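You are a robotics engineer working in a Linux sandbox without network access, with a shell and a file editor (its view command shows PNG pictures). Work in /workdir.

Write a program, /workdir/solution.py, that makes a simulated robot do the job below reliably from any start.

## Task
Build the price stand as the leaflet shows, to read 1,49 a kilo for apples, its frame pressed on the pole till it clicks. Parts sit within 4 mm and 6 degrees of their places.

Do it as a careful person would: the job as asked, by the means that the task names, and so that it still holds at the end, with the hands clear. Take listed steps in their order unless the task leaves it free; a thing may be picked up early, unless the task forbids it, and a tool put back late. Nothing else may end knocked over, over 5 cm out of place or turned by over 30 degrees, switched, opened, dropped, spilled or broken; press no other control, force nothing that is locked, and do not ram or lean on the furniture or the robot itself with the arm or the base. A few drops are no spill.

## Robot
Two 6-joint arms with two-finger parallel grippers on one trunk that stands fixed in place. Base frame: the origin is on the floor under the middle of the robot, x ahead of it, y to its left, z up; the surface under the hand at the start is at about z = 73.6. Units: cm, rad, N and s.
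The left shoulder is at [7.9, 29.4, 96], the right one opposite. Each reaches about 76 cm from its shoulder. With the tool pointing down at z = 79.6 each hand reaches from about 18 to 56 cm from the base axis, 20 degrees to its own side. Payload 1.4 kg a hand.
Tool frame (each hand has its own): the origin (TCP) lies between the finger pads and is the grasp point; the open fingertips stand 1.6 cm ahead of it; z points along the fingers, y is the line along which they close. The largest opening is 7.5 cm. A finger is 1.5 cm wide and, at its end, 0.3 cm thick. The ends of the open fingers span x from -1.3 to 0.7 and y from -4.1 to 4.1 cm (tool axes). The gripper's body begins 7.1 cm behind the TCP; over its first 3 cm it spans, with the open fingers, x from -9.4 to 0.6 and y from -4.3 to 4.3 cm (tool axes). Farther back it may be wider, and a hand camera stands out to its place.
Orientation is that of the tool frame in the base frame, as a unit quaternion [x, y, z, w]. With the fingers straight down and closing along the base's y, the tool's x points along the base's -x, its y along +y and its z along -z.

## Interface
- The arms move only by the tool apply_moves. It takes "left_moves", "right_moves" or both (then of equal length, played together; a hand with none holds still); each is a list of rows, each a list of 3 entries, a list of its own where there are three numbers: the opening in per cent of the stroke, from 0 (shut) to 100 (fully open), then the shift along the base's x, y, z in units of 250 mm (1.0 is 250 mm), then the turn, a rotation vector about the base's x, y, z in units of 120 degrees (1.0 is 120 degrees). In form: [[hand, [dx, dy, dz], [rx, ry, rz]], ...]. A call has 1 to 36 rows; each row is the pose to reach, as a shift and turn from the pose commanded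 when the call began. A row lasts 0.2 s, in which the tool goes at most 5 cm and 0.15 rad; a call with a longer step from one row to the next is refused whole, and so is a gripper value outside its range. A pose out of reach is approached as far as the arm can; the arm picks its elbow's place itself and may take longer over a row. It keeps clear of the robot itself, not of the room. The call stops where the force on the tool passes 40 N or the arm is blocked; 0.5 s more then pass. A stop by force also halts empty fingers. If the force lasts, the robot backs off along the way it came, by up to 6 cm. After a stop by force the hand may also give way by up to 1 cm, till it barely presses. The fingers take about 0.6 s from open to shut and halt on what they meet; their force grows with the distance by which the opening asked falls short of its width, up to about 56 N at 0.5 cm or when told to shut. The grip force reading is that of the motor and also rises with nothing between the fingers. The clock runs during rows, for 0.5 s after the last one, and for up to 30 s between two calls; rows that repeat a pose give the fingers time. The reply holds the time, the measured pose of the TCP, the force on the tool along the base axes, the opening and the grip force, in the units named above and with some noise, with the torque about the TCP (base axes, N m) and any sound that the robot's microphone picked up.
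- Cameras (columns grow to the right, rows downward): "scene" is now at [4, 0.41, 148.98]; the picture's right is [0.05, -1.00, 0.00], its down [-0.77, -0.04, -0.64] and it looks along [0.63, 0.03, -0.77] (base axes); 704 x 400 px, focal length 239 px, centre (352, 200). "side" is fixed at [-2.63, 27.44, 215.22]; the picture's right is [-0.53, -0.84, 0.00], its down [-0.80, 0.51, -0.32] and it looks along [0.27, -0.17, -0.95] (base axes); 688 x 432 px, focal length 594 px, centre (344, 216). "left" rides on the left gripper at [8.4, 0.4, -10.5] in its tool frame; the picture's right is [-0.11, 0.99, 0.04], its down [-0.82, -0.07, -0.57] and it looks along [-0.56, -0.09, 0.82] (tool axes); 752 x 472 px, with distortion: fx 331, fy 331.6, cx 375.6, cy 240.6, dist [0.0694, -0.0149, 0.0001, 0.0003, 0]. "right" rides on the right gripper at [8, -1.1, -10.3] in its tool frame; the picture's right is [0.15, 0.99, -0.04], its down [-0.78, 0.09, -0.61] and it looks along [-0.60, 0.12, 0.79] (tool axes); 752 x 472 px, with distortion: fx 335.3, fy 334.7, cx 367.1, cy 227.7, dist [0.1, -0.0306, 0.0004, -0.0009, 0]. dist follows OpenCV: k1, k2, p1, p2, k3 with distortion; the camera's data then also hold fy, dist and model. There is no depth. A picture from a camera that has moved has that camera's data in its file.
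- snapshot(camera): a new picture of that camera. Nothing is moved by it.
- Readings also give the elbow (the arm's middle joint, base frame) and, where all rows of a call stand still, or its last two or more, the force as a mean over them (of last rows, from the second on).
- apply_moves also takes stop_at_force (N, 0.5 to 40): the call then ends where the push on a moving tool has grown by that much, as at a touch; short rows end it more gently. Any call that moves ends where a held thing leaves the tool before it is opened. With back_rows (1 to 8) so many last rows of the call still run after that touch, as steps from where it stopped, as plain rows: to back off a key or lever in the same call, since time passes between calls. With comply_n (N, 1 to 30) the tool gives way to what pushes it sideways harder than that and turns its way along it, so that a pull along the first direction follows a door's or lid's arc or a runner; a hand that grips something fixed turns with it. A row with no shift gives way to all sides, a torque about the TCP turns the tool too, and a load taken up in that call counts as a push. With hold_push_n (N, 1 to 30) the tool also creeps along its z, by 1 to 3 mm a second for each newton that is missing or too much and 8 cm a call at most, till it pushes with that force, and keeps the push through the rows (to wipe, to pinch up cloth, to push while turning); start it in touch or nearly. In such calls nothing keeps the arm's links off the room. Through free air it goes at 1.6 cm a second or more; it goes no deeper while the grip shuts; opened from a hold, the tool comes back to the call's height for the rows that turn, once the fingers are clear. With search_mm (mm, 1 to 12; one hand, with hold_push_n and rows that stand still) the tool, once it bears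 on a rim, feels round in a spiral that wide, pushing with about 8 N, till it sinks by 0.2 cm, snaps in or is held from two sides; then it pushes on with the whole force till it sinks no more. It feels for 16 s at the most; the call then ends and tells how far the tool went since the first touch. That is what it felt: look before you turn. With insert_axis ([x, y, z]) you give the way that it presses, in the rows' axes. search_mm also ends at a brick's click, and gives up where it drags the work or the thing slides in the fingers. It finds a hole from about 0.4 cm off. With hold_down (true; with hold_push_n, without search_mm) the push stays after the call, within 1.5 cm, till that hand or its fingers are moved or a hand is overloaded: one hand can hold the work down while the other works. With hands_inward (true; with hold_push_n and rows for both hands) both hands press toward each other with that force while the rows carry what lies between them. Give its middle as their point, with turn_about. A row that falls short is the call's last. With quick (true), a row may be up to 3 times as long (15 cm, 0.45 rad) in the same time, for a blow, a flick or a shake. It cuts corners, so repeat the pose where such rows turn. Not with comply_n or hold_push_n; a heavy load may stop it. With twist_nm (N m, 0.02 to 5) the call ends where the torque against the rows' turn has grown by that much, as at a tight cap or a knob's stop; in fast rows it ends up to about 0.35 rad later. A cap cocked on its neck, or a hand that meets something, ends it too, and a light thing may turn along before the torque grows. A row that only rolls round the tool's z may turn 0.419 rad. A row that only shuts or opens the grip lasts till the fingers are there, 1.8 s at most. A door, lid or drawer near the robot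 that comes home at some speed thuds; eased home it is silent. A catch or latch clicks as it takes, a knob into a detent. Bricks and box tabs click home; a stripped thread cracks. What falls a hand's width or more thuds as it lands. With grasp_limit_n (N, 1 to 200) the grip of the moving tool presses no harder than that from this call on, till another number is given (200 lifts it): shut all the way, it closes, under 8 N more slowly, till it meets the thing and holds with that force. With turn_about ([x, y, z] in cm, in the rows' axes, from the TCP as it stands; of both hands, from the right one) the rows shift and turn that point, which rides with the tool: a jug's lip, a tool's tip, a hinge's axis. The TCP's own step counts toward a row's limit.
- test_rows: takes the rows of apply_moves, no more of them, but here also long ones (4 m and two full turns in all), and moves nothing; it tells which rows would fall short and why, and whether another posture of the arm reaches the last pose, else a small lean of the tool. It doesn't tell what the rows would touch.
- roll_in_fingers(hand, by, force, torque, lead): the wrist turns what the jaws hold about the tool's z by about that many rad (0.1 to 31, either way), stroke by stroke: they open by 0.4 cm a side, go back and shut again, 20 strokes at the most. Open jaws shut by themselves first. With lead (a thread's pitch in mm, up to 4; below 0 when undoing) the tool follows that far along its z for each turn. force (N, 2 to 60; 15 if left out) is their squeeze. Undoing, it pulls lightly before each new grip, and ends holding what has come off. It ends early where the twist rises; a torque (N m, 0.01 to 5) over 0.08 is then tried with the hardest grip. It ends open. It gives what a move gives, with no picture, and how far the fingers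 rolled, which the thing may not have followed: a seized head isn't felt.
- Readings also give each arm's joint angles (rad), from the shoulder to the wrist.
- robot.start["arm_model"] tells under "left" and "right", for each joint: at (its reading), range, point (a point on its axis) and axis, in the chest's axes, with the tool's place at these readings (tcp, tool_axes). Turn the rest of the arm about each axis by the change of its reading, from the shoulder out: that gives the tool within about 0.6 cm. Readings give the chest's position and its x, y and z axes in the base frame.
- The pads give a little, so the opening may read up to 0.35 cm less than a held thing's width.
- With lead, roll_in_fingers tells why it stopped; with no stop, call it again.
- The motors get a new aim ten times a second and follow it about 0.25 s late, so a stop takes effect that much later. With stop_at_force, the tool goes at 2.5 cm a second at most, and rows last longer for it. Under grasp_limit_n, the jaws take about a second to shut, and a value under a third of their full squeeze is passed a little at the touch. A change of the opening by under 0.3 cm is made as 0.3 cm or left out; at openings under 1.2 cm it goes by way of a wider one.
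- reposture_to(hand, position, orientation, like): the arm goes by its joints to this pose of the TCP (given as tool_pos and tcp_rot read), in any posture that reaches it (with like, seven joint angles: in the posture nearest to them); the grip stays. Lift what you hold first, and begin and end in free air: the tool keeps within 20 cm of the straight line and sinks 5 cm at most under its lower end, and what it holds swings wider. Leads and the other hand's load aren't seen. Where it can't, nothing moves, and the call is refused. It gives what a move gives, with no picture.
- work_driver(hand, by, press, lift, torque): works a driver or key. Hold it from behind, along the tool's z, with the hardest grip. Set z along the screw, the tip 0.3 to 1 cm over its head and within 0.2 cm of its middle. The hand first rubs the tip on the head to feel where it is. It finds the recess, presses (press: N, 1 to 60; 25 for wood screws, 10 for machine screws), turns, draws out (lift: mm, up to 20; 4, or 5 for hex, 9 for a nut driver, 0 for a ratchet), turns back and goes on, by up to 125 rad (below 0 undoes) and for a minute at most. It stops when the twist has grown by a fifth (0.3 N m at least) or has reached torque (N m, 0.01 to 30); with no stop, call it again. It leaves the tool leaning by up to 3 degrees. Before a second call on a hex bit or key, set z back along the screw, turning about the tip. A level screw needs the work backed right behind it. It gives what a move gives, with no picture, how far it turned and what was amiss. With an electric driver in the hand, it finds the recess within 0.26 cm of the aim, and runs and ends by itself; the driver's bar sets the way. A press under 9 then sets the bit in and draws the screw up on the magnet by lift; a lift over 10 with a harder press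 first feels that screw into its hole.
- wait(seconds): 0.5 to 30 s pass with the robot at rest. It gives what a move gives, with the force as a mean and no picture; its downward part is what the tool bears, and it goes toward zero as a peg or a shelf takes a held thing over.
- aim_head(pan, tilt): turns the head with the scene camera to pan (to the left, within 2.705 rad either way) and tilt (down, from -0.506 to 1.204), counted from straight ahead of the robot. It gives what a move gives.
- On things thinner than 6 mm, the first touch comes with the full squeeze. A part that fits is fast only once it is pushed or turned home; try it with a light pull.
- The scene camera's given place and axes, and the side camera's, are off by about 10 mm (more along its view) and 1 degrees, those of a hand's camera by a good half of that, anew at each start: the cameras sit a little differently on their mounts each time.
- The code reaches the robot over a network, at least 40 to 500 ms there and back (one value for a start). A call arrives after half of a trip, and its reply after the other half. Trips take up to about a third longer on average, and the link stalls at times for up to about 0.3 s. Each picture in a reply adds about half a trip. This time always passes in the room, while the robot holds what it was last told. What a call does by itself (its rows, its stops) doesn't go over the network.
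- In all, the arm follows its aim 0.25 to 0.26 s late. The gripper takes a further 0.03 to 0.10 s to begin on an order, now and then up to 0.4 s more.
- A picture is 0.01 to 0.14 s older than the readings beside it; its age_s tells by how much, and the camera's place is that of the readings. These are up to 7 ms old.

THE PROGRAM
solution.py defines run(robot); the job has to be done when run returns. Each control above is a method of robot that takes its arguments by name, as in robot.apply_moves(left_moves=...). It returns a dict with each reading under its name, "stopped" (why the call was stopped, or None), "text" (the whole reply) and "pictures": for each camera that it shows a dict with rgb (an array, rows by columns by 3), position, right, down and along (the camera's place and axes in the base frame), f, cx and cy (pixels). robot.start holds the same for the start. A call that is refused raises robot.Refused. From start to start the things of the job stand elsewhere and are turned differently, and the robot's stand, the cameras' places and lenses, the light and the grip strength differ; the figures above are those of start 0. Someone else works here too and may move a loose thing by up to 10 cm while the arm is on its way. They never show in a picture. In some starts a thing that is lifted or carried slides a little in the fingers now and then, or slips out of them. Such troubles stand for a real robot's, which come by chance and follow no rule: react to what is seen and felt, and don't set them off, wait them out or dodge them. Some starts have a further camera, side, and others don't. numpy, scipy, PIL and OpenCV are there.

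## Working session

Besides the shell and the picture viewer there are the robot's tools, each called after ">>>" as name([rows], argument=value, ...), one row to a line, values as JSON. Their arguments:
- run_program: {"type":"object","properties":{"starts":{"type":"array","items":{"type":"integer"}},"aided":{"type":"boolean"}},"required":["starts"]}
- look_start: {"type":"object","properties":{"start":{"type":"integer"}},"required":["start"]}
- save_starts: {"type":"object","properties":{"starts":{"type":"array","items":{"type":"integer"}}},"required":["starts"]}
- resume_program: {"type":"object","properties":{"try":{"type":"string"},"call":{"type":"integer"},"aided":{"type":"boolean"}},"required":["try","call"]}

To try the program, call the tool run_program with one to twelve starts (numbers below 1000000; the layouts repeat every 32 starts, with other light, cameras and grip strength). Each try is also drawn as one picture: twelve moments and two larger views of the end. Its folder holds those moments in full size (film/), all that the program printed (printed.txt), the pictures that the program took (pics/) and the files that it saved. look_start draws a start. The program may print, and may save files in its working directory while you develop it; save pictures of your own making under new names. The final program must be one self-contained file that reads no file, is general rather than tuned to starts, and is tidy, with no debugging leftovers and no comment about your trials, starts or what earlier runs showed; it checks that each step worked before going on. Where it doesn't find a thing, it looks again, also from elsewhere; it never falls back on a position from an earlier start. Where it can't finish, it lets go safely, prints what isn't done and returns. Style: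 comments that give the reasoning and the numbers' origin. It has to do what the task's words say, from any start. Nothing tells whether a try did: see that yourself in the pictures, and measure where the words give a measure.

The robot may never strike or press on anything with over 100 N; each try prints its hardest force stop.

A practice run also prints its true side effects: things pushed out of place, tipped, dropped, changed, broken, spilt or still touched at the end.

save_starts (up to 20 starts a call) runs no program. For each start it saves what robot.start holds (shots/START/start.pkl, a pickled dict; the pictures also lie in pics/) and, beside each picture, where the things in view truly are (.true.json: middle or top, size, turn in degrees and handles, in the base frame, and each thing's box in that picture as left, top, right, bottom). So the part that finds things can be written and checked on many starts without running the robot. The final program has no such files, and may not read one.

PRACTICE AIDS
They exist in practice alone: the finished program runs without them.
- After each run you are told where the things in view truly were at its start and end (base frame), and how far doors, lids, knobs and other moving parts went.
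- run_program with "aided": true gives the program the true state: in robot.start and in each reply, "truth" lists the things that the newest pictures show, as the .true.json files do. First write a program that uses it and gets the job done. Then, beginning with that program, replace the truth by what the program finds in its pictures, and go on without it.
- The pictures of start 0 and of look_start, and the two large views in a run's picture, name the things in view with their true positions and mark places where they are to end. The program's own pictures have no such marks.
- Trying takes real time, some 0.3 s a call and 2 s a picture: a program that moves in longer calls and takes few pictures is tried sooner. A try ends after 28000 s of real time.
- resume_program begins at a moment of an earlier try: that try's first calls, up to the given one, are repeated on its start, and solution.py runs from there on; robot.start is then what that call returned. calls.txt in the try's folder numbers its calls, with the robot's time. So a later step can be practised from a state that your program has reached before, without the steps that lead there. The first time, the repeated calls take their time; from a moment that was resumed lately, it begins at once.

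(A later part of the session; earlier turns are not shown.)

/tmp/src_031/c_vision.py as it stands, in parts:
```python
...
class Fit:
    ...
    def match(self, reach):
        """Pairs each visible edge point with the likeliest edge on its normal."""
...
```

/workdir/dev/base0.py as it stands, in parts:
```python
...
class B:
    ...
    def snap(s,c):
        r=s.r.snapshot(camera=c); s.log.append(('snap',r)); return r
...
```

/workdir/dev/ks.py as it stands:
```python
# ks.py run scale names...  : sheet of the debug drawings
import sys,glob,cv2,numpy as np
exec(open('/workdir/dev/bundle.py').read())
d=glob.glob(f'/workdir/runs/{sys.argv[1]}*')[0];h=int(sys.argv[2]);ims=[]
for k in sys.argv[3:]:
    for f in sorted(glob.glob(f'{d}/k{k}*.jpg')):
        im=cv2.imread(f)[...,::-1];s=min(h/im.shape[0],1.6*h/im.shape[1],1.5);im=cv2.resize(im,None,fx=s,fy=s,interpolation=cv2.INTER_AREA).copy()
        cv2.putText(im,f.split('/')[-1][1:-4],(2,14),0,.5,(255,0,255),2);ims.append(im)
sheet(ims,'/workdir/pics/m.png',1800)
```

View /workdir/runs/038_start129/film.png

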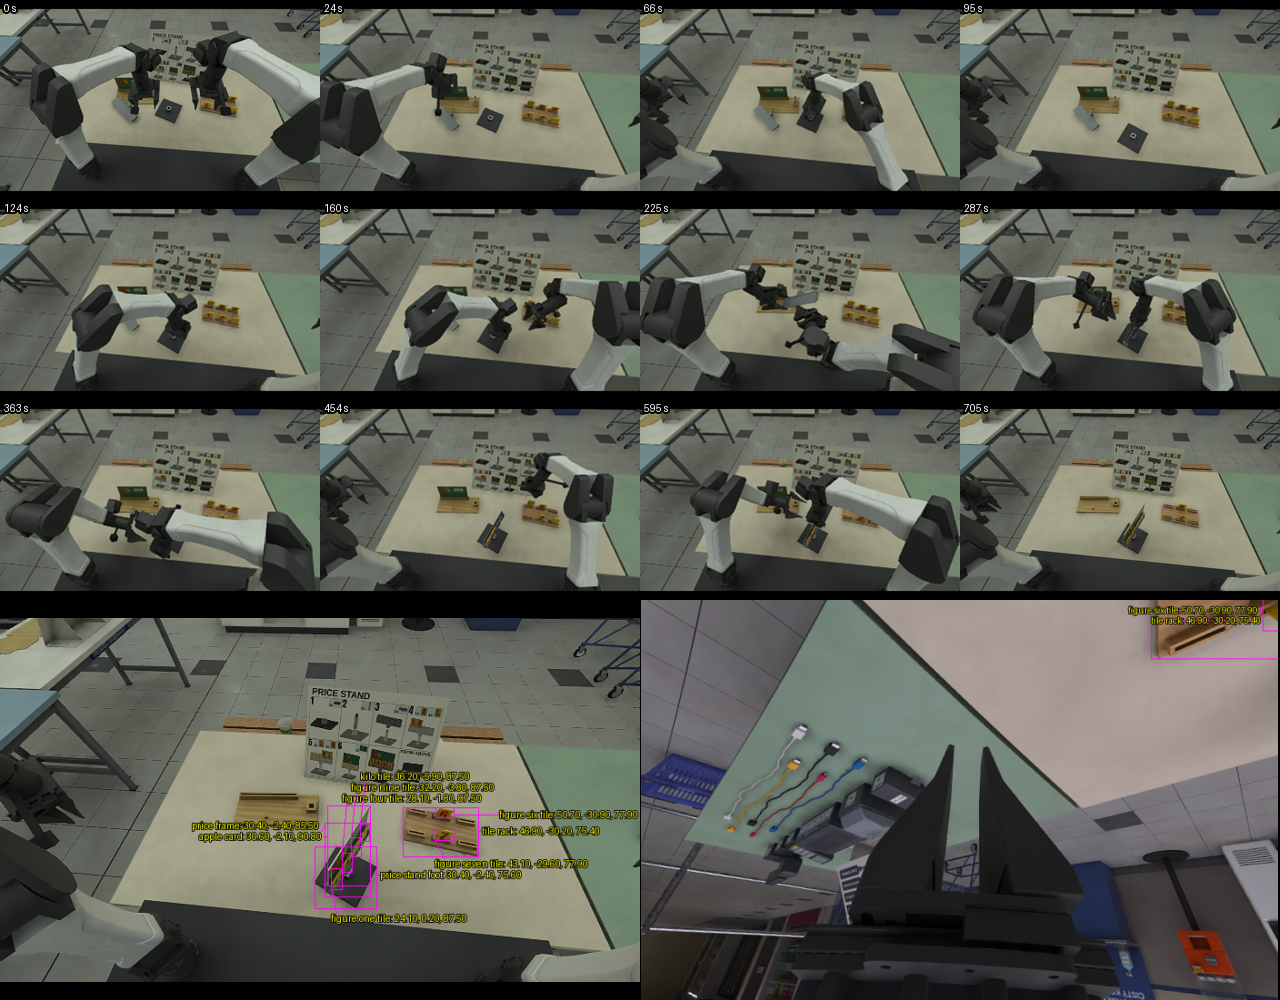

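>>> run_program(starts=[130,131,132,133,134,135,136,137,138,139,141,142])

```text
start 130: the program ran to its end; ended at 585 s after 273 calls; force stops 0; side effects: none; picture: runs/039_start130/film.png
truly, at the start (base frame, cm): price stand foot middle [39.6, 0.3, 74.8], turned 159.0 degrees; square pole middle [46.9, 14.8, 78.5], turned 0.0 degrees; figure one tile middle [50.6, -28.0, 77.1], turned -54.0 degrees; figure four tile middle [57.1, -23.2, 77.1], turned -54.0 degrees; figure nine tile middle [42.1, -16.2, 77.1], turned -54.0 degrees; kilo tile middle [48.6, -11.5, 77.1], turned -54.0 degrees; apple card middle [49.5, 29.5, 80.5], turned -85.0 degrees; price frame middle [37.5, 33.6, 75.1], turned 15.0 degrees; parts board middle [45.9, 26.1, 74.9], turned -85.0 degrees; figure seven tile middle [46.3, -22.1, 77.1], turned -54.0 degrees; figure six tile middle [52.9, -17.4, 77.1], turned -54.0 degrees; tile rack middle [49.5, -19.8, 74.6], turned -54.0 degrees
truly, at the end (base frame, cm): price stand foot middle [29.5, -1.0, 74.8], turned 155.0 degrees; square pole middle [29.5, -1.0, 78.3], turned -115.0 degrees; figure one tile middle [23.0, 1.5, 86.8], turned -25.0 degrees; figure four tile middle [27.1, -0.5, 86.8], turned -25.0 degrees; figure nine tile middle [31.3, -2.5, 86.8], turned -25.0 degrees; kilo tile middle [35.5, -4.5, 86.8], turned -25.0 degrees; apple card middle [29.6, -0.8, 90.1], turned -25.0 degrees; price frame middle [29.5, -1.0, 84.8], turned -25.0 degrees

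start 131: the program ran to its end; ended at 777 s after 369 calls; force stops 0; side effects: none; picture: runs/039_start131/film.png
truly, at the start (base frame, cm): price stand foot middle [52.3, 3.5, 75.7], turned -58.0 degrees; square pole middle [52.4, 18.4, 79.4], turned -83.0 degrees; figure one tile middle [46.9, -29.2, 78.0], turned -69.0 degrees; figure four tile middle [54.4, -26.4, 78.0], turned -69.0 degrees; figure nine tile middle [41.9, -15.8, 78.0], turned -69.0 degrees; kilo tile middle [49.3, -13.1, 78.0], turned -69.0 degrees; apple card middle [55.0, 33.0, 81.3], turned -83.0 degrees; price frame middle [42.4, 37.0, 76.1], turned 51.0 degrees; parts board middle [51.0, 29.5, 75.8], turned -83.0 degrees; figure seven tile middle [44.4, -22.5, 78.0], turned -69.0 degrees; figure six tile middle [51.9, -19.7, 78.0], turned -69.0 degrees; tile rack middle [48.0, -21.2, 75.5], turned -69.0 degrees
truly, at the end (base frame, cm): price stand foot middle [27.5, -1.1, 75.7], turned -135.0 degrees; square pole middle [27.5, -1.1, 79.2], turned -45.0 degrees; figure one tile middle [22.3, 3.3, 87.5], turned -45.0 degrees; figure four tile middle [25.5, 0.0, 87.5], turned -45.0 degrees; figure nine tile middle [28.6, -3.1, 87.5], turned -45.0 degrees; kilo tile middle [32.0, -6.4, 87.5], turned -45.0 degrees; apple card middle [24.6, -12.5, 76.0], turned -74.0 degrees; price frame middle [27.5, -1.1, 85.6], turned -45.0 degrees; figure seven tile middle [44.5, -22.6, 78.0], turned -69.0 degrees

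start 132: the program ran to its end; ended at 757 s after 347 calls; force stops 0; side effects: none; picture: runs/039_start132/film.png
truly, at the start (base frame, cm): price stand foot middle [53.0, 1.5, 76.1], turned 47.0 degrees; square pole middle [54.1, 24.1, 79.6], turned 15.0 degrees; figure one tile middle [42.4, -28.5, 78.3], turned -82.0 degrees; figure four tile middle [49.8, -27.5, 78.3], turned -82.0 degrees; figure nine tile middle [40.6, -15.0, 78.3], turned -82.0 degrees; kilo tile middle [47.8, -14.0, 78.3], turned -82.0 degrees; apple card middle [57.1, 36.0, 81.4], turned -81.0 degrees; price frame middle [43.4, 19.5, 76.2], turned 9.0 degrees; figure seven tile middle [41.5, -21.8, 78.3], turned -82.0 degrees; figure six tile middle [48.7, -20.8, 78.3], turned -82.0 degrees; tile rack middle [45.1, -21.3, 75.9], turned -82.0 degrees; parts board middle [53.4, 32.5, 76.2], turned -81.0 degrees
truly, at the end (base frame, cm): price stand foot middle [28.2, 3.4, 76.1], turned -46.0 degrees; square pole middle [28.1, 3.4, 79.4], turned -45.0 degrees; figure one tile middle [23.0, 7.7, 87.3], turned -45.0 degrees; figure four tile middle [26.2, 4.7, 87.3], turned -45.0 degrees; figure nine tile middle [29.2, 1.6, 87.4], turned -45.0 degrees; kilo tile middle [36.8, -8.2, 74.8], turned 50.0 degrees; apple card middle [57.4, 36.0, 81.4], turned -81.0 degrees; price frame middle [28.1, 3.5, 85.5], turned -45.0 degrees; parts board middle [53.5, 32.5, 76.2], turned -81.0 degrees; figure seven tile middle [41.7, -21.7, 78.3], turned -82.0 degrees

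start 133: the program ran to its end; ended at 681 s after 308 calls; force stops 0; side effects: none; picture: runs/039_start133/film.png
truly, at the start (base frame, cm): price stand foot middle [33.0, -2.8, 74.9], turned -1.0 degrees; square pole middle [54.5, 3.4, 78.6], turned -83.0 degrees; figure one tile middle [40.8, -24.6, 77.2], turned -111.0 degrees; figure four tile middle [48.2, -27.4, 77.2], turned -111.0 degrees; figure nine tile middle [45.9, -11.2, 77.2], turned -111.0 degrees; kilo tile middle [53.3, -14.0, 77.2], turned -111.0 degrees; apple card middle [57.3, 18.0, 80.6], turned -83.0 degrees; price frame middle [35.3, 24.3, 74.4], turned 96.0 degrees; figure seven tile middle [43.3, -17.9, 77.2], turned -111.0 degrees; figure six tile middle [50.8, -20.7, 77.2], turned -111.0 degrees; tile rack middle [47.2, -19.3, 74.7], turned -111.0 degrees; parts board middle [53.2, 14.6, 75.0], turned -83.0 degrees; leaflet middle [72.8, 1.2, 86.6], turned -94.0 degrees
truly, at the end (base frame, cm): price stand foot middle [33.0, -2.8, 74.9], turned -1.0 degrees; square pole middle [33.0, -2.8, 78.4], turned 178.0 degrees; figure one tile middle [32.7, 4.0, 86.8], turned -91.0 degrees; figure four tile middle [32.6, -0.5, 86.8], turned -91.0 degrees; figure nine tile middle [32.4, -5.1, 86.8], turned -91.0 degrees; kilo tile middle [32.3, -9.7, 86.8], turned -91.0 degrees; apple card middle [33.2, -2.9, 90.1], turned -91.0 degrees; price frame middle [33.0, -2.8, 84.8], turned -91.0 degrees

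start 134: the program ran to its end; ended at 673 s after 281 calls; force stops 0; side effects: none; picture: runs/039_start134/film.png
truly, at the start (base frame, cm): price stand foot middle [57.3, 9.1, 74.8], turned 59.0 degrees; square pole middle [53.9, 24.1, 78.7], turned -1.0 degrees; figure one tile middle [34.9, -20.4, 77.2], turned -106.0 degrees; figure four tile middle [42.7, -22.6, 77.2], turned -106.0 degrees; figure nine tile middle [38.7, -5.7, 77.2], turned -106.0 degrees; kilo tile middle [47.2, -8.0, 77.2], turned -106.0 degrees; apple card middle [58.3, 37.1, 80.7], turned -85.0 degrees; price frame middle [42.3, 10.8, 74.2], turned -68.0 degrees; figure seven tile middle [36.7, -13.0, 77.2], turned -106.0 degrees; figure six tile middle [45.1, -15.4, 77.2], turned -106.0 degrees; tile rack middle [40.9, -14.2, 74.6], turned -106.0 degrees; parts board middle [53.8, 33.5, 74.9], turned -85.0 degrees
truly, at the end (base frame, cm): price stand foot middle [26.9, 6.6, 74.8], turned 25.0 degrees; square pole middle [26.9, 6.6, 78.5], turned -65.0 degrees; figure one tile middle [23.4, 13.0, 87.4], turned -65.0 degrees; figure four tile middle [25.4, 8.6, 87.4], turned -65.0 degrees; figure nine tile middle [27.4, 4.3, 87.4], turned -65.0 degrees; kilo tile middle [29.5, -0.2, 87.4], turned -65.0 degrees; apple card middle [27.2, 6.8, 90.9], turned -65.0 degrees; price frame middle [26.9, 6.6, 85.3], turned -65.0 degrees

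start 135: the program ran to its end; ended at 779 s after 316 calls; force stops 0; side effects: none; picture: runs/039_start135/film.png
truly, at the start (base frame, cm): price stand foot middle [56.3, -3.2, 74.9], turned 160.0 degrees; square pole middle [45.7, 19.9, 78.3], turned -124.0 degrees; figure one tile middle [50.1, -32.7, 77.0], turned -84.0 degrees; figure four tile middle [57.5, -31.7, 77.0], turned -83.0 degrees; figure nine tile middle [48.5, -19.2, 77.0], turned -83.0 degrees; kilo tile middle [55.7, -18.3, 77.0], turned -83.0 degrees; apple card middle [55.4, 30.2, 80.2], turned -116.0 degrees; price frame middle [39.4, -4.4, 74.4], turned 82.0 degrees; figure seven tile middle [49.4, -25.9, 77.0], turned -83.0 degrees; tile rack middle [53.0, -25.5, 74.7], turned -83.0 degrees; figure six tile middle [56.6, -25.0, 77.0], turned -83.0 degrees; parts board middle [50.4, 29.5, 74.9], turned -116.0 degrees
truly, at the end (base frame, cm): price stand foot middle [27.8, 7.3, 74.9], turned -135.0 degrees; square pole middle [27.7, 7.3, 78.2], turned -135.0 degrees; figure one tile middle [22.9, 11.5, 86.1], turned -46.0 degrees; figure four tile middle [25.9, 8.5, 86.1], turned -46.0 degrees; figure nine tile middle [28.9, 5.4, 86.1], turned -46.0 degrees; kilo tile middle [32.0, 2.3, 86.1], turned -46.0 degrees; apple card middle [28.0, 7.6, 89.3], turned -46.0 degrees; price frame middle [27.7, 7.3, 84.2], turned -46.0 degrees; figure seven tile middle [49.2, -25.9, 77.0], turned -83.0 degrees

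start 136: the program ran to its end; ended at 649 s after 302 calls; force stops 0; side effects: none; picture: runs/039_start136/film.png
truly, at the start (base frame, cm): price stand foot middle [48.5, -1.5, 76.2], turned -6.0 degrees; square pole middle [45.2, 15.5, 79.6], turned -23.0 degrees; figure one tile middle [38.8, -25.9, 78.4], turned -126.0 degrees; figure four tile middle [44.6, -30.0, 78.4], turned -126.0 degrees; figure nine tile middle [46.6, -15.1, 78.4], turned -126.0 degrees; kilo tile middle [52.4, -19.2, 78.4], turned -126.0 degrees; apple card middle [53.1, 26.9, 81.4], turned -107.0 degrees; price frame middle [37.9, 24.5, 76.4], turned 157.0 degrees; parts board middle [48.3, 25.5, 76.3], turned -107.0 degrees; figure seven tile middle [42.7, -20.5, 78.4], turned -126.0 degrees; figure six tile middle [48.5, -24.6, 78.4], turned -126.0 degrees; tile rack middle [45.6, -22.5, 76.0], turned -126.0 degrees
truly, at the end (base frame, cm): price stand foot middle [28.1, 1.4, 76.2], turned 135.0 degrees; square pole middle [28.1, 1.4, 79.5], turned -44.0 degrees; figure one tile middle [23.2, 5.5, 87.2], turned -44.0 degrees; figure four tile middle [26.3, 2.6, 87.2], turned -44.0 degrees; figure nine tile middle [29.3, -0.4, 87.2], turned -44.0 degrees; kilo tile middle [32.3, -3.4, 87.2], turned -44.0 degrees; apple card middle [28.3, 1.5, 90.3], turned -44.0 degrees; price frame middle [28.1, 1.4, 85.4], turned -44.0 degrees

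start 137: the program ran to its end; ended at 463 s after 197 calls; force stops 0; side effects: none; picture: runs/039_start137/film.png
truly, at the start (base frame, cm): price stand foot middle [34.2, -5.5, 75.6], turned 93.0 degrees; square pole middle [47.0, 8.9, 79.3], turned 15.0 degrees; figure one tile middle [37.5, -37.9, 77.9], turned -69.0 degrees; figure four tile middle [44.7, -35.2, 77.9], turned -69.0 degrees; figure nine tile middle [32.5, -24.5, 77.9], turned -69.0 degrees; kilo tile middle [39.7, -21.8, 77.9], turned -69.0 degrees; apple card middle [48.4, 23.7, 81.2], turned -78.0 degrees; price frame middle [35.2, 20.2, 75.8], turned -32.0 degrees; figure six tile middle [42.2, -28.5, 77.9], turned -69.0 degrees; figure seven tile middle [35.0, -31.2, 77.9], turned -69.0 degrees; tile rack middle [38.6, -29.8, 75.4], turned -69.0 degrees; parts board middle [44.7, 19.9, 75.7], turned -78.0 degrees; leaflet middle [68.4, -5.6, 87.3], turned -91.0 degrees
truly, at the end (base frame, cm): price stand foot middle [28.8, -3.5, 75.6], turned 66.0 degrees; square pole middle [28.7, -3.5, 79.1], turned -114.0 degrees; figure one tile middle [22.0, -1.1, 87.3], turned -24.0 degrees; figure four tile middle [26.1, -3.0, 87.4], turned -24.0 degrees; figure nine tile middle [29.7, -13.2, 74.7], turned 44.0 degrees; kilo tile middle [39.9, -21.7, 77.9], turned -69.0 degrees; apple card middle [48.5, 23.7, 81.2], turned -78.0 degrees; price frame middle [28.5, -3.5, 85.5], turned -24.0 degrees; figure seven tile middle [35.2, -31.2, 77.9], turned -69.0 degrees; tile rack middle [38.8, -29.8, 75.4], turned -69.0 degrees; figure six tile middle [42.6, -28.3, 77.9], turned -69.0 degrees

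start 138: the program ran to its end; ended at 648 s after 291 calls; force stops 0; side effects: none; picture: runs/039_start138/film.png
truly, at the start (base frame, cm): price stand foot middle [58.2, 8.3, 76.2], turned 134.0 degrees; square pole middle [47.2, 24.1, 80.1], turned -110.0 degrees; figure one tile middle [43.9, -26.1, 78.6], turned -79.0 degrees; figure four tile middle [51.8, -24.6, 78.6], turned -79.0 degrees; figure nine tile middle [41.1, -11.4, 78.6], turned -79.0 degrees; kilo tile middle [49.3, -9.9, 78.6], turned -79.0 degrees; apple card middle [55.3, 37.4, 82.1], turned -104.0 degrees; price frame middle [34.9, 24.9, 75.7], turned -108.0 degrees; figure seven tile middle [42.5, -18.8, 78.6], turned -79.0 degrees; tile rack middle [46.5, -18.0, 76.0], turned -79.0 degrees; figure six tile middle [50.7, -17.2, 78.6], turned -79.0 degrees; parts board middle [50.0, 35.5, 76.3], turned -104.0 degrees
truly, at the end (base frame, cm): price stand foot middle [27.5, 0.6, 76.2], turned 115.0 degrees; square pole middle [27.5, 0.6, 79.9], turned -154.0 degrees; figure one tile middle [23.9, 6.8, 88.6], turned -64.0 degrees; figure four tile middle [26.0, 2.5, 88.6], turned -64.0 degrees; figure nine tile middle [28.1, -1.8, 88.6], turned -64.0 degrees; kilo tile middle [30.2, -6.1, 88.6], turned -63.0 degrees; apple card middle [27.8, 0.7, 92.1], turned -64.0 degrees; price frame middle [27.5, 0.6, 86.5], turned -64.0 degrees; parts board middle [49.9, 35.5, 76.3], turned -104.0 degrees

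start 139: the program ran to its end; ended at 430 s after 172 calls; force stops 0; side effects: none; picture: runs/039_start139/film.png
truly, at the start (base frame, cm): price stand foot middle [51.1, 1.1, 75.6], turned 175.0 degrees; square pole middle [45.7, 14.6, 79.2], turned -81.0 degrees; figure one tile middle [40.0, -31.7, 77.9], turned -78.0 degrees; figure four tile middle [47.6, -30.1, 77.9], turned -78.0 degrees; figure nine tile middle [44.7, -16.5, 77.9], turned -78.0 degrees; kilo tile middle [38.1, -16.8, 77.9], turned -72.0 degrees; apple card middle [49.9, 28.4, 81.1], turned -89.0 degrees; price frame middle [73.9, 31.8, 75.2], turned 93.0 degrees; parts board middle [45.6, 25.5, 75.7], turned -89.0 degrees; figure seven tile middle [38.6, -24.9, 77.9], turned -78.0 degrees; tile rack middle [42.5, -24.0, 75.5], turned -78.0 degrees; figure six tile middle [46.2, -23.3, 77.9], turned -78.0 degrees
truly, at the end (base frame, cm): price stand foot middle [28.4, 4.1, 75.6], turned 44.0 degrees; square pole middle [28.4, 4.1, 79.0], turned -136.0 degrees; figure one tile middle [40.0, -31.7, 77.9], turned -78.0 degrees; figure four tile middle [47.6, -30.1, 77.9], turned -78.0 degrees; figure nine tile middle [44.7, -16.5, 77.9], turned -78.0 degrees; kilo tile middle [38.1, -16.8, 77.9], turned -72.0 degrees; apple card middle [49.9, 28.4, 81.1], turned -89.0 degrees; price frame middle [73.9, 31.8, 75.2], turned 93.0 degrees; figure seven tile middle [38.6, -24.9, 77.9], turned -78.0 degrees; parts board middle [45.6, 25.4, 75.7], turned -89.0 degrees

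start 141: the program ran to its end; ended at 736 s after 319 calls; force stops 0; side effects: price card is still touched; picture: runs/039_start141/film.png
truly, at the start (base frame, cm): price stand foot middle [52.5, -2.8, 75.9], turned 2.0 degrees; square pole middle [46.6, 19.5, 79.7], turned 174.0 degrees; figure one tile middle [43.1, -31.7, 78.3], turned -88.0 degrees; figure four tile middle [51.1, -31.3, 78.3], turned -88.0 degrees; figure nine tile middle [42.2, -16.9, 78.3], turned -88.0 degrees; kilo tile middle [50.7, -16.6, 78.3], turned -88.0 degrees; apple card middle [50.4, 34.4, 81.7], turned -87.0 degrees; price frame middle [35.5, 31.6, 76.1], turned -41.0 degrees; figure seven tile middle [42.5, -24.3, 78.3], turned -88.0 degrees; parts board middle [46.0, 31.1, 76.0], turned -87.0 degrees; tile rack middle [46.8, -24.1, 75.7], turned -88.0 degrees; figure six tile middle [51.0, -24.0, 78.3], turned -88.0 degrees
truly, at the end (base frame, cm): price stand foot middle [27.7, -3.8, 75.9], turned 135.0 degrees; square pole middle [27.7, -3.8, 79.5], turned 135.0 degrees; figure one tile middle [22.4, 0.8, 88.1], turned -45.0 degrees; figure four tile middle [25.7, -2.5, 88.1], turned -45.0 degrees; figure nine tile middle [29.1, -5.9, 88.1], turned -45.0 degrees; kilo tile middle [32.3, -9.3, 88.1], turned -45.0 degrees; apple card middle [21.9, 49.5, 101.0], turned 46.0 degrees; price frame middle [27.7, -3.8, 86.1], turned -45.0 degrees; figure seven tile middle [42.6, -24.3, 78.3], turned -87.0 degrees; parts board middle [46.2, 31.3, 76.0], turned -94.0 degrees

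start 142: the program ran to its end; ended at 704 s after 286 calls; force stops 0; side effects: none; picture: runs/039_start142/film.png
truly, at the start (base frame, cm): price stand foot middle [37.5, 8.7, 75.4], turned 4.0 degrees; square pole middle [42.3, 21.1, 79.2], turned 92.0 degrees; figure one tile middle [37.6, -22.8, 77.8], turned -72.0 degrees; figure four tile middle [45.2, -20.3, 77.8], turned -72.0 degrees; figure nine tile middle [32.9, -8.8, 77.8], turned -72.0 degrees; kilo tile middle [40.9, -6.2, 77.8], turned -72.0 degrees; apple card middle [44.3, 36.2, 81.2], turned -82.0 degrees; price frame middle [31.9, 31.1, 75.4], turned 103.0 degrees; parts board middle [40.8, 32.6, 75.5], turned -82.0 degrees; leaflet middle [64.6, 17.9, 87.0], turned -91.0 degrees; figure seven tile middle [35.1, -15.8, 77.8], turned -72.0 degrees; tile rack middle [39.1, -14.5, 75.2], turned -72.0 degrees; figure six tile middle [43.2, -13.2, 77.8], turned -72.0 degrees
truly, at the end (base frame, cm): price stand foot middle [27.3, 7.4, 75.4], turned -45.0 degrees; square pole middle [27.3, 7.4, 79.0], turned 45.0 degrees; figure one tile middle [21.9, 11.9, 87.6], turned -45.0 degrees; figure four tile middle [25.3, 8.7, 87.6], turned -45.0 degrees; figure nine tile middle [28.6, 5.4, 87.6], turned -45.0 degrees; kilo tile middle [32.0, 2.1, 87.6], turned -45.0 degrees; apple card middle [27.6, 7.7, 91.1], turned -45.0 degrees; price frame middle [27.3, 7.4, 85.6], turned -45.0 degrees; parts board middle [40.8, 32.6, 75.5], turned -82.0 degrees
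```

```bash
cd /workdir; ls runs/039_start130 | grep -v '^k' | tr '\n' ' '; cat > dev/sum.sh <<'E'
#!/bin/bash
cd /workdir; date
for d in runs/$1*; do echo -n "${d#runs/}: "; grep -E "^(=====|height|try|station|Trouble|\w+Error|Not done)|NOTE|calls" $d/log.txt | sed -E 's/^try 2 \[.* -[12]\.[0-9]* *\]$//; s/^height -?0(\.[01][0-9]*)?$//; s/^try 12$//; s/.*NOTE \[.heard: snap.\]//; s/apply_moves: NOTE//; s/===== (tile )?(..).*/|\2/; s/Trouble with the [a-z ]*:/!/; s/ +/ /g' | grep -v '^$' | cut -c1-130 | tr '\n' ' '; echo; done
E
dev/sum.sh 039
```

```text
calls.txt film film.png log.txt looks.pkl moves.pkl pics printed.txt solution.py state_before_card.pkl state_before_foot.pkl state_before_four.pkl state_before_frame.pkl state_before_kilo.pkl state_before_nine.pkl state_before_one.pkl state_before_pole.pkl state_before_survey.pkl state_card.pkl state_end.pkl state_four.pkl state_frame.pkl state_kilo.pkl state_nine.pkl state_one.pkl state_pole.pkl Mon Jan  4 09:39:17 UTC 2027
039_start130: |su |fo |po try 2 [-0.04 -0.1 -0.99] |fr |on |fo |ni |ki |ca time 759 calls 273 
039_start131: |su |fo  [27] ['stopped in row 8 (left hand): the held thing left the tool; the commanded pose is now the measured one'] ! the left arm was stopped (stopped in row 8 (left hand): the held thing left the tool; the commanded pose is now the measured one |po try 2 [ 0.33 0.21 -0.2 ] try 2 [ 0.51 -0.99 -0.03] |fr |on try 2 [0.01 0.37 0.92] |fo |ni |ki |ca height 1.96 ! the card sits 2.0 cm too high time 1054 calls 369 
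039_start132: |su |fo  [26] ['stopped in row 9 (right hand): the held thing left the tool; the commanded pose is now the measured one'] ! the right arm was stopped (stopped in row 9 (right hand): the held thing left the tool; the commanded pose is now the measured o |po |fr |on try 2 [-0.51 0.49 0.7 ] try 2 [-0.88 0.49 0.74] try 2 [-0.99 0.51 0.75] ! the tile one doesn't go in try 2 [ 0.02 -0.06 -0.56] |fo |ni |ki ! the tile kilo can't be seen where expected try 2 [-0.01 -0.02 -0.92] ! the tile kilo can't be seen where expected ! the tile kilo can't be seen where expected ! the tile kilo can't be seen where expected Not done: tile kilo, card time 1102 calls 347 
039_start133: |su |fo |po |fr ! no hand can reach the frame ! no hand can reach the frame  [69] ['stopped in row 9 (left hand): the held thing left the tool; the commanded pose is now the measured one'] ! the left arm was stopped (stopped in row 9 (left hand): the held thing left the tool; the commanded pose is now the measured one try 17 |on |fo |ni |ki |ca ! no hand can reach the card ! no hand can reach the card time 935 calls 308 
039_start134: |su |fo |po |fr try 17 |on try 2 [ 0.1 -0.12 -0.96] |fo |ni |ki |ca time 838 calls 281 
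039_start135: |su |fo |po |fr try 2 [ 0.05 -0.09 -0.97] try 17 |on |fo |ni |ki |ca try 2 [-0.33 -0.38 1.04] try 2 [-0.28 -0.4 1.16] ! the card doesn't go in time 1122 calls 316 
039_start136: |su |fo |po |fr |on |fo |ni |ki try 2 [0.36 0.46 0.72] try 2 [0.36 0.41 0.65] try 2 [0.38 0.42 0.66] |ca time 929 calls 302 
039_start137: |su |fo |po |fr |on |fo |ni  [178] ['stopped in row 8 (right hand): the held thing left the tool; the commanded pose is now the measured one'] ! the right arm was stopped (stopped in row 8 (right hand): the held thing left the tool; the commanded pose is now the measured o ! no hand can reach the tile nine ! no hand can reach the tile nine ! no hand can reach the tile nine Not done: tile nine, tile kilo, card time 602 calls 197 
039_start138: |su ! the tile nine can't be told from the others |fo |po |fr |on |fo |ni |ki |ca time 824 calls 291 
039_start139: |su ! the tile kilo can't be told from the others ! the tile nine can't be told from the others |fo  [68] ['stopped in row 8 (left hand): the held thing left the tool; the commanded pose is now the measured one'] ! the left arm was stopped (stopped in row 8 (left hand): the held thing left the tool; the commanded pose is now the measured one  [85] ['stopped in row 13 (left hand): the held thing left the tool; the commanded pose is now the measured one'] ! the left arm was stopped (stopped in row 13 (left hand): the held thing left the tool; the commanded pose is now the measured on |po |fr ! no hand can reach the frame ! no hand can reach the frame ! no hand can reach the frame ! no hand can reach the frame Not done: frame, tile one, tile four, tile nine, tile kilo, card time 483 calls 172 
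039_start141: |su |fo |po |fr |on |fo |ni |ki |ca try 2 [-0.42 -0.46 0.44] try 2 [ 0.35 -0.63 0.71] try 2 [-0.27 0.43 -0.59] ! the card doesn't go in ! the card can't change hands ! the card can't change hands ! the card can't change hands Not done: card time 982 calls 319 
039_start142: |su |fo |po |fr ! the frame can't be seen where expected |on |fo |ni |ki |ca time 898 calls 286 
```

```bash
cd /workdir; cat > dev/lg.sh <<'E'
#!/bin/bash
# lg.sh run from to : compact log between calls
awk -v a=$2 -v b=$3 '{if(match($0,/(look|mv|seek| )\[[0-9]+\]/)){s=substr($0,RSTART,RLENGTH);gsub(/[^0-9]/,"",s);n=s+0} if(n>=a&&n<=b)print}' /workdir/runs/$1*/log.txt | grep -v "^time\|checkpoint" | sed -E 's/ q \[[^]]*\]//; s/([0-9]\.[0-9])[0-9]([] ])/\1\2/g; s/ +/ /g; s/\[ /[/g; s/ \]/]/g; s/ doubt\[[^]]*\] [0-9.]+s//' | cut -c1-${4:-230}
E
chmod +x dev/lg.sh; dev/lg.sh 039_start131 22 28; echo; dev/lg.sh 039_start137 170 179; echo; dev/lg.sh 039_start133 63 69; sed -n '27,28p' runs/039_start131/calls.txt | cut -c1-300; python3 dev/ks.py 039_start137 400 172 176 177
```

```text
 mv[22] l settle 0.2 miss [0.1 -0.0 0.3] F [-4.6, 2.4, 0.5]
 mv[23] l settle 0.3 miss [0. -0.0 0.0] F [1.0, -0.9, 0.8]
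 mv[24] l grip 0.0 miss [-0. -0.0 -0.0] F [-0.1, 2.0, 3.0]
 mv[25] l trace 4.0 miss [-0.3 0.2 -0.1] F [0.7, 0.2, -11.6]
 look[26] l foot:0.8 dl[-0. -0. 0. 0. -0. -0.] d_foot[0.0 0.0 0.0 0.3 0.0 0.1]
 [27] apply_moves: NOTE ['stopped in row 8 (left hand): the held thing left the tool; the commanded pose is now the measured one']
Trouble with the foot: the left arm was stopped (stopped in row 8 (left hand): the held thing left the tool; the commanded pose is now the measured one)

 mv[170] r trace 2.8 miss [-0.0 -0.0 -0.0] F [0.3, 1.0, 1.1]
 look[171] r rack:0.7 nine:0.7 kilo:0.8 six:0.7 seven:0.8 dr[0.0 -0. -0. 0.1 0.2 -0.0] d_tile nine[0.0 -0.0 0. -1.6 -0.0 -3.5]
 mv[172] r settle 0.4 miss [0.1 -0.0 0.0] F [-3.2, -0.4, 0.0]
 mv[173] r trace 3.5 miss [-0.1 0.0 -0.0] F [-0.8, -0.1, 1.8]
 look[174] r rack:0.7 nine:0.7 kilo:0.8 six:0.7 seven:0.8 dr[-0.0 0.0 -0.0 -0.0 -0.1 0.0] d_tile nine[-0.0 -0.0 -0. 0.2 -0.0 -0.6]
 mv[175] r grip 0.0 miss [0.0 -0.0 0.] F [0.3, 1.0, 0.3]
 mv[176] r trace 3.0 miss [-0.0 0. -0.0] F [-0.4, 0.0, -1.9]
 look[177] r nine:0.8 rack:0.7 kilo:0.8 six:0.8 seven:0.0 dr[-0.0 -0.0 -0.0 0.0 0.1 -0.0] d_tile nine[0.0 -0.0 0.0 -0.1 -0.4 0.0]
 [178] apply_moves: NOTE ['stopped in row 8 (right hand): the held thing left the tool; the commanded pose is now the measured one']
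Trouble with the tile nine: the right arm was stopped (stopped in row 8 (right hand): the held thing left the tool; the commanded pose is now the measured one)

 mv[63] l trace 3.4 miss [-0.0 -0.0 -0.] F [1.2, -0.2, 1.6]
 look[64] l frame:0.7 dl[0.0 -0.0 -0.0 -0.0 0.0 -0.0] d_frame[0.1 -0.0 -0.0 -0.1 0.1 0.1]
 mv[65] l settle 0.2 miss [0.0 0.1 0.0] F [-0.5, -0.6, 0.9]
 mv[66] l grip 0.0 miss [-0.0 -0.0 -0.] F [-0.1, -0.3, 0.9]
 mv[67] l trace 3.0 miss [-0.0 -0.1 -0.0] F [0.0, 0.4, -3.4]
 look[68] l frame:0.7 dl[0. -0. -0. 0. 0. -0.] d_frame[-0.0 0.1 0.1 -0.2 0.6 -0.7]
 [69] apply_moves: NOTE ['stopped in row 9 (left hand): the held thing left the tool; the commanded pose is now the measured one']
Trouble with the frame: the left arm was stopped (stopped in row 9 (left hand): the held thing left the tool; the commanded pose is now the measured one)
27 73.7 s apply_moves
28 74.5 s reposture_to
```

View /workdir/pics/m.png

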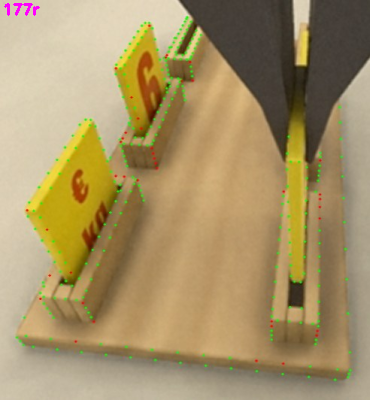

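```bash
cd /workdir; grep -n "===== card" -A400 runs/039_start131/log.txt | grep -E "look|try|off|height|Trouble" | sed -E 's/^[0-9]+- ?//; s/ doubt.*s (foot|board|card)/ \1/; s/ d[lr]\[.*//; s/ (pole|one|four|nine|kilo):[^ ]*//g; s/([0-9]\.[0-9])[0-9]([] ])/\1\2/g; s/ +/ /g' | tail -n +5| cut -c1-120
```

```text
look[314] l card:0.8 board:0.80
look[318] l+r foot:0.00/0.9 frame:0.89/0.8 card:0.87/0.79
off [0.0 0.0 9.3 1.7 3.6 1.0]
look[321] l+r foot:0.00/0.9 frame:0.76/0.8 card:0.88/0.77
off [-0.7 0.4 7.1 -0.2 4.7 -0.0]
look[326] l+r foot:0.00/0.9 frame:0.72/0.7 card:0.83/0.63
off [ 0.0 -0.0 2.7 0.6 0.6 0.1 ]
try 2 [ 0.0 -0.0 -1.9]
look[332] l+r foot:0.00/0.9 frame:0.20/0.7 card:0.55/0.54
off [ 0.0 0.0 1.9 -1.5 1.3 0.8 ]
height 1.96
Trouble with the card: the card sits 2.0 cm too high
look[339] l foot:0.9 frame:0.5 card:0.46
look[341] l foot:0.8 frame:0.6 card:0.43
look[344] l foot:0.6 frame:0.5 card:0.40
look[348] l card:0.4 foot:0.9 frame:0.65
look[352] l+r foot:0.81/0.9 frame:0.00/0.7 card:0.63/0.42
off [-0.4 0.7 9.7 0.0 5.0 0.5]
look[355] l+r foot:0.64/0.9 frame:0.24/0.7 card:0.59/0.36
off [-0.4 0.3 6.8 0.0 5.0 -0. ]
look[361] l+r foot:0.53/0.9 frame:0.90/0.7 card:0.43/0.51
off [-0.0 0.0 2.6 1.0 0.6 0.1]
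try 2 [-0.0 0.0 -2.0]
look[367] l+r foot:0.49/0.9 frame:0.06/0.7 card:0.39/0.43
off [-0.0 0. -0.1 -1.6 -0.1 -1.0]
height -0.14
```

```bash
cd /workdir; dev/lg.sh 039_start131 326 331 120| grep mv;  python3 dev/ks.py 039_start131 380 326 332 339 344 348 352 367
```

```text
 mv[327] l trace 3.1 miss [0.0 -0.4 2.7] F [0.1, -0.9, 7.8]
 mv[328] l grip 0.0 miss [0.0 -0. -0.0] F [0.2, 0.8, 3.5]
 mv[329] l grip 0.0 miss [0.0 0.0 -0.] F [-0.2, -1.5, 1.1]
 mv[330] l trace 5.0 miss [-0.0 0.0 -0.0] F [0.4, 0.8, -2.7]
```

View /workdir/pics/m.png

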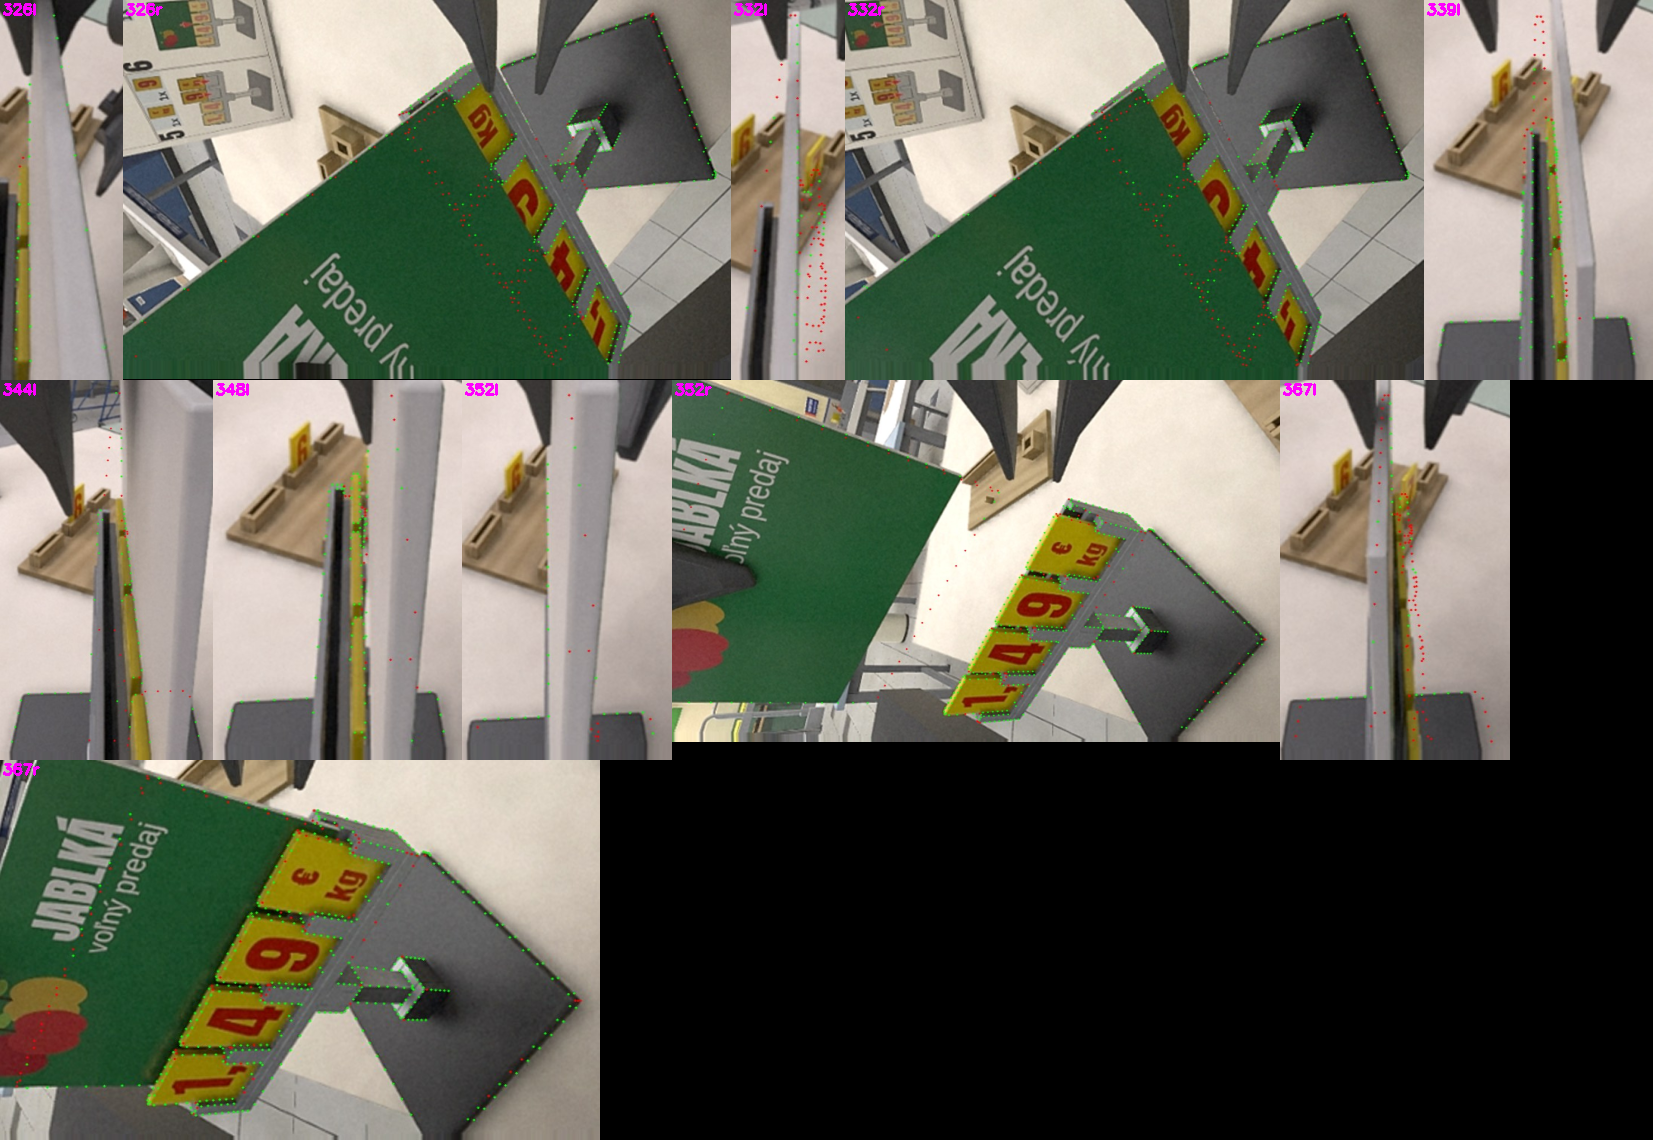

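```bash
cd /workdir; dev/lg.sh 039_start131 314 326 250| sed -E 's/ (pole|foot):[^ ]*//g; s/d_card\[[^]]*\]//';  python3 dev/ks.py 039_start131 520 318 321 326l
```

```text
 look[314] l card:0.8 board:0.8 dl[-0.0 -0.0 -0.1 0.1 -0.1 -0.0] 
 mv[315] l travel 44.0 miss [0.0 -0.1 0.2] F [4.4, -4.0, 1.6]
 mv[316] r travel 43.2 miss [0.0 -0.1 -0.2] F [-1.1, -0.5, 1.1]
 look[318] l+r frame:0.89/0.8 one:0.00/0.5 four:0.00/0.8 nine:0.00/0.8 kilo:0.00/0.8 card:0.87/0.7 dl[0.2 -0.1 0.2 -1.7 -0.0 -0.6] dr[-0.4 -0.1 -0.0 -2.1 -3.5 -2.5]  d_frame[-0.0 0.1 0.0 -
off [0.0 0.0 9.3 1.7 3.6 1.0]
 mv[319] l trace 2.4 miss [-0.1 0.1 0.1] F [2.0, -3.4, 1.8]
 look[321] l+r frame:0.76/0.8 one:0.00/0.5 four:0.00/0.8 nine:0.00/0.9 kilo:0.00/0.5 card:0.88/0.7 dl[0.0 -0. 0.0 -0.0 -0.1 -0.0] dr[0.0 0. -0.0 -0.0 0.0 -0.0]  d_frame[0.0 0.0 0. 0.2 0.0 -
off [-0.7 0.4 7.1 -0.2 4.7 -0.0]
 mv[322] l settle 0.1 miss [0.0 0.0 0.0] F [-3.4, 4.2, -2.2]
 mv[324] l trace 4.2 miss [0.0 -0.1 -0.0] F [1.7, -2.1, 0.9]
 look[326] l+r frame:0.72/0.7 one:0.00/0.0 four:0.00/0.1 nine:0.00/0.1 kilo:0.00/0.1 card:0.83/0.6 dl[-0.0 -0.1 0.0 -0.7 0.1 0.5] dr[0. 0.0 0.0 0.0 -0.0 0.1]  d_frame[0. -0. -0. -0.1 -0.0 -
off [0.0 -0.0 2.7 0.6 0.6 0.1]
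try 2 [0.0 -0.0 -1.9]
```

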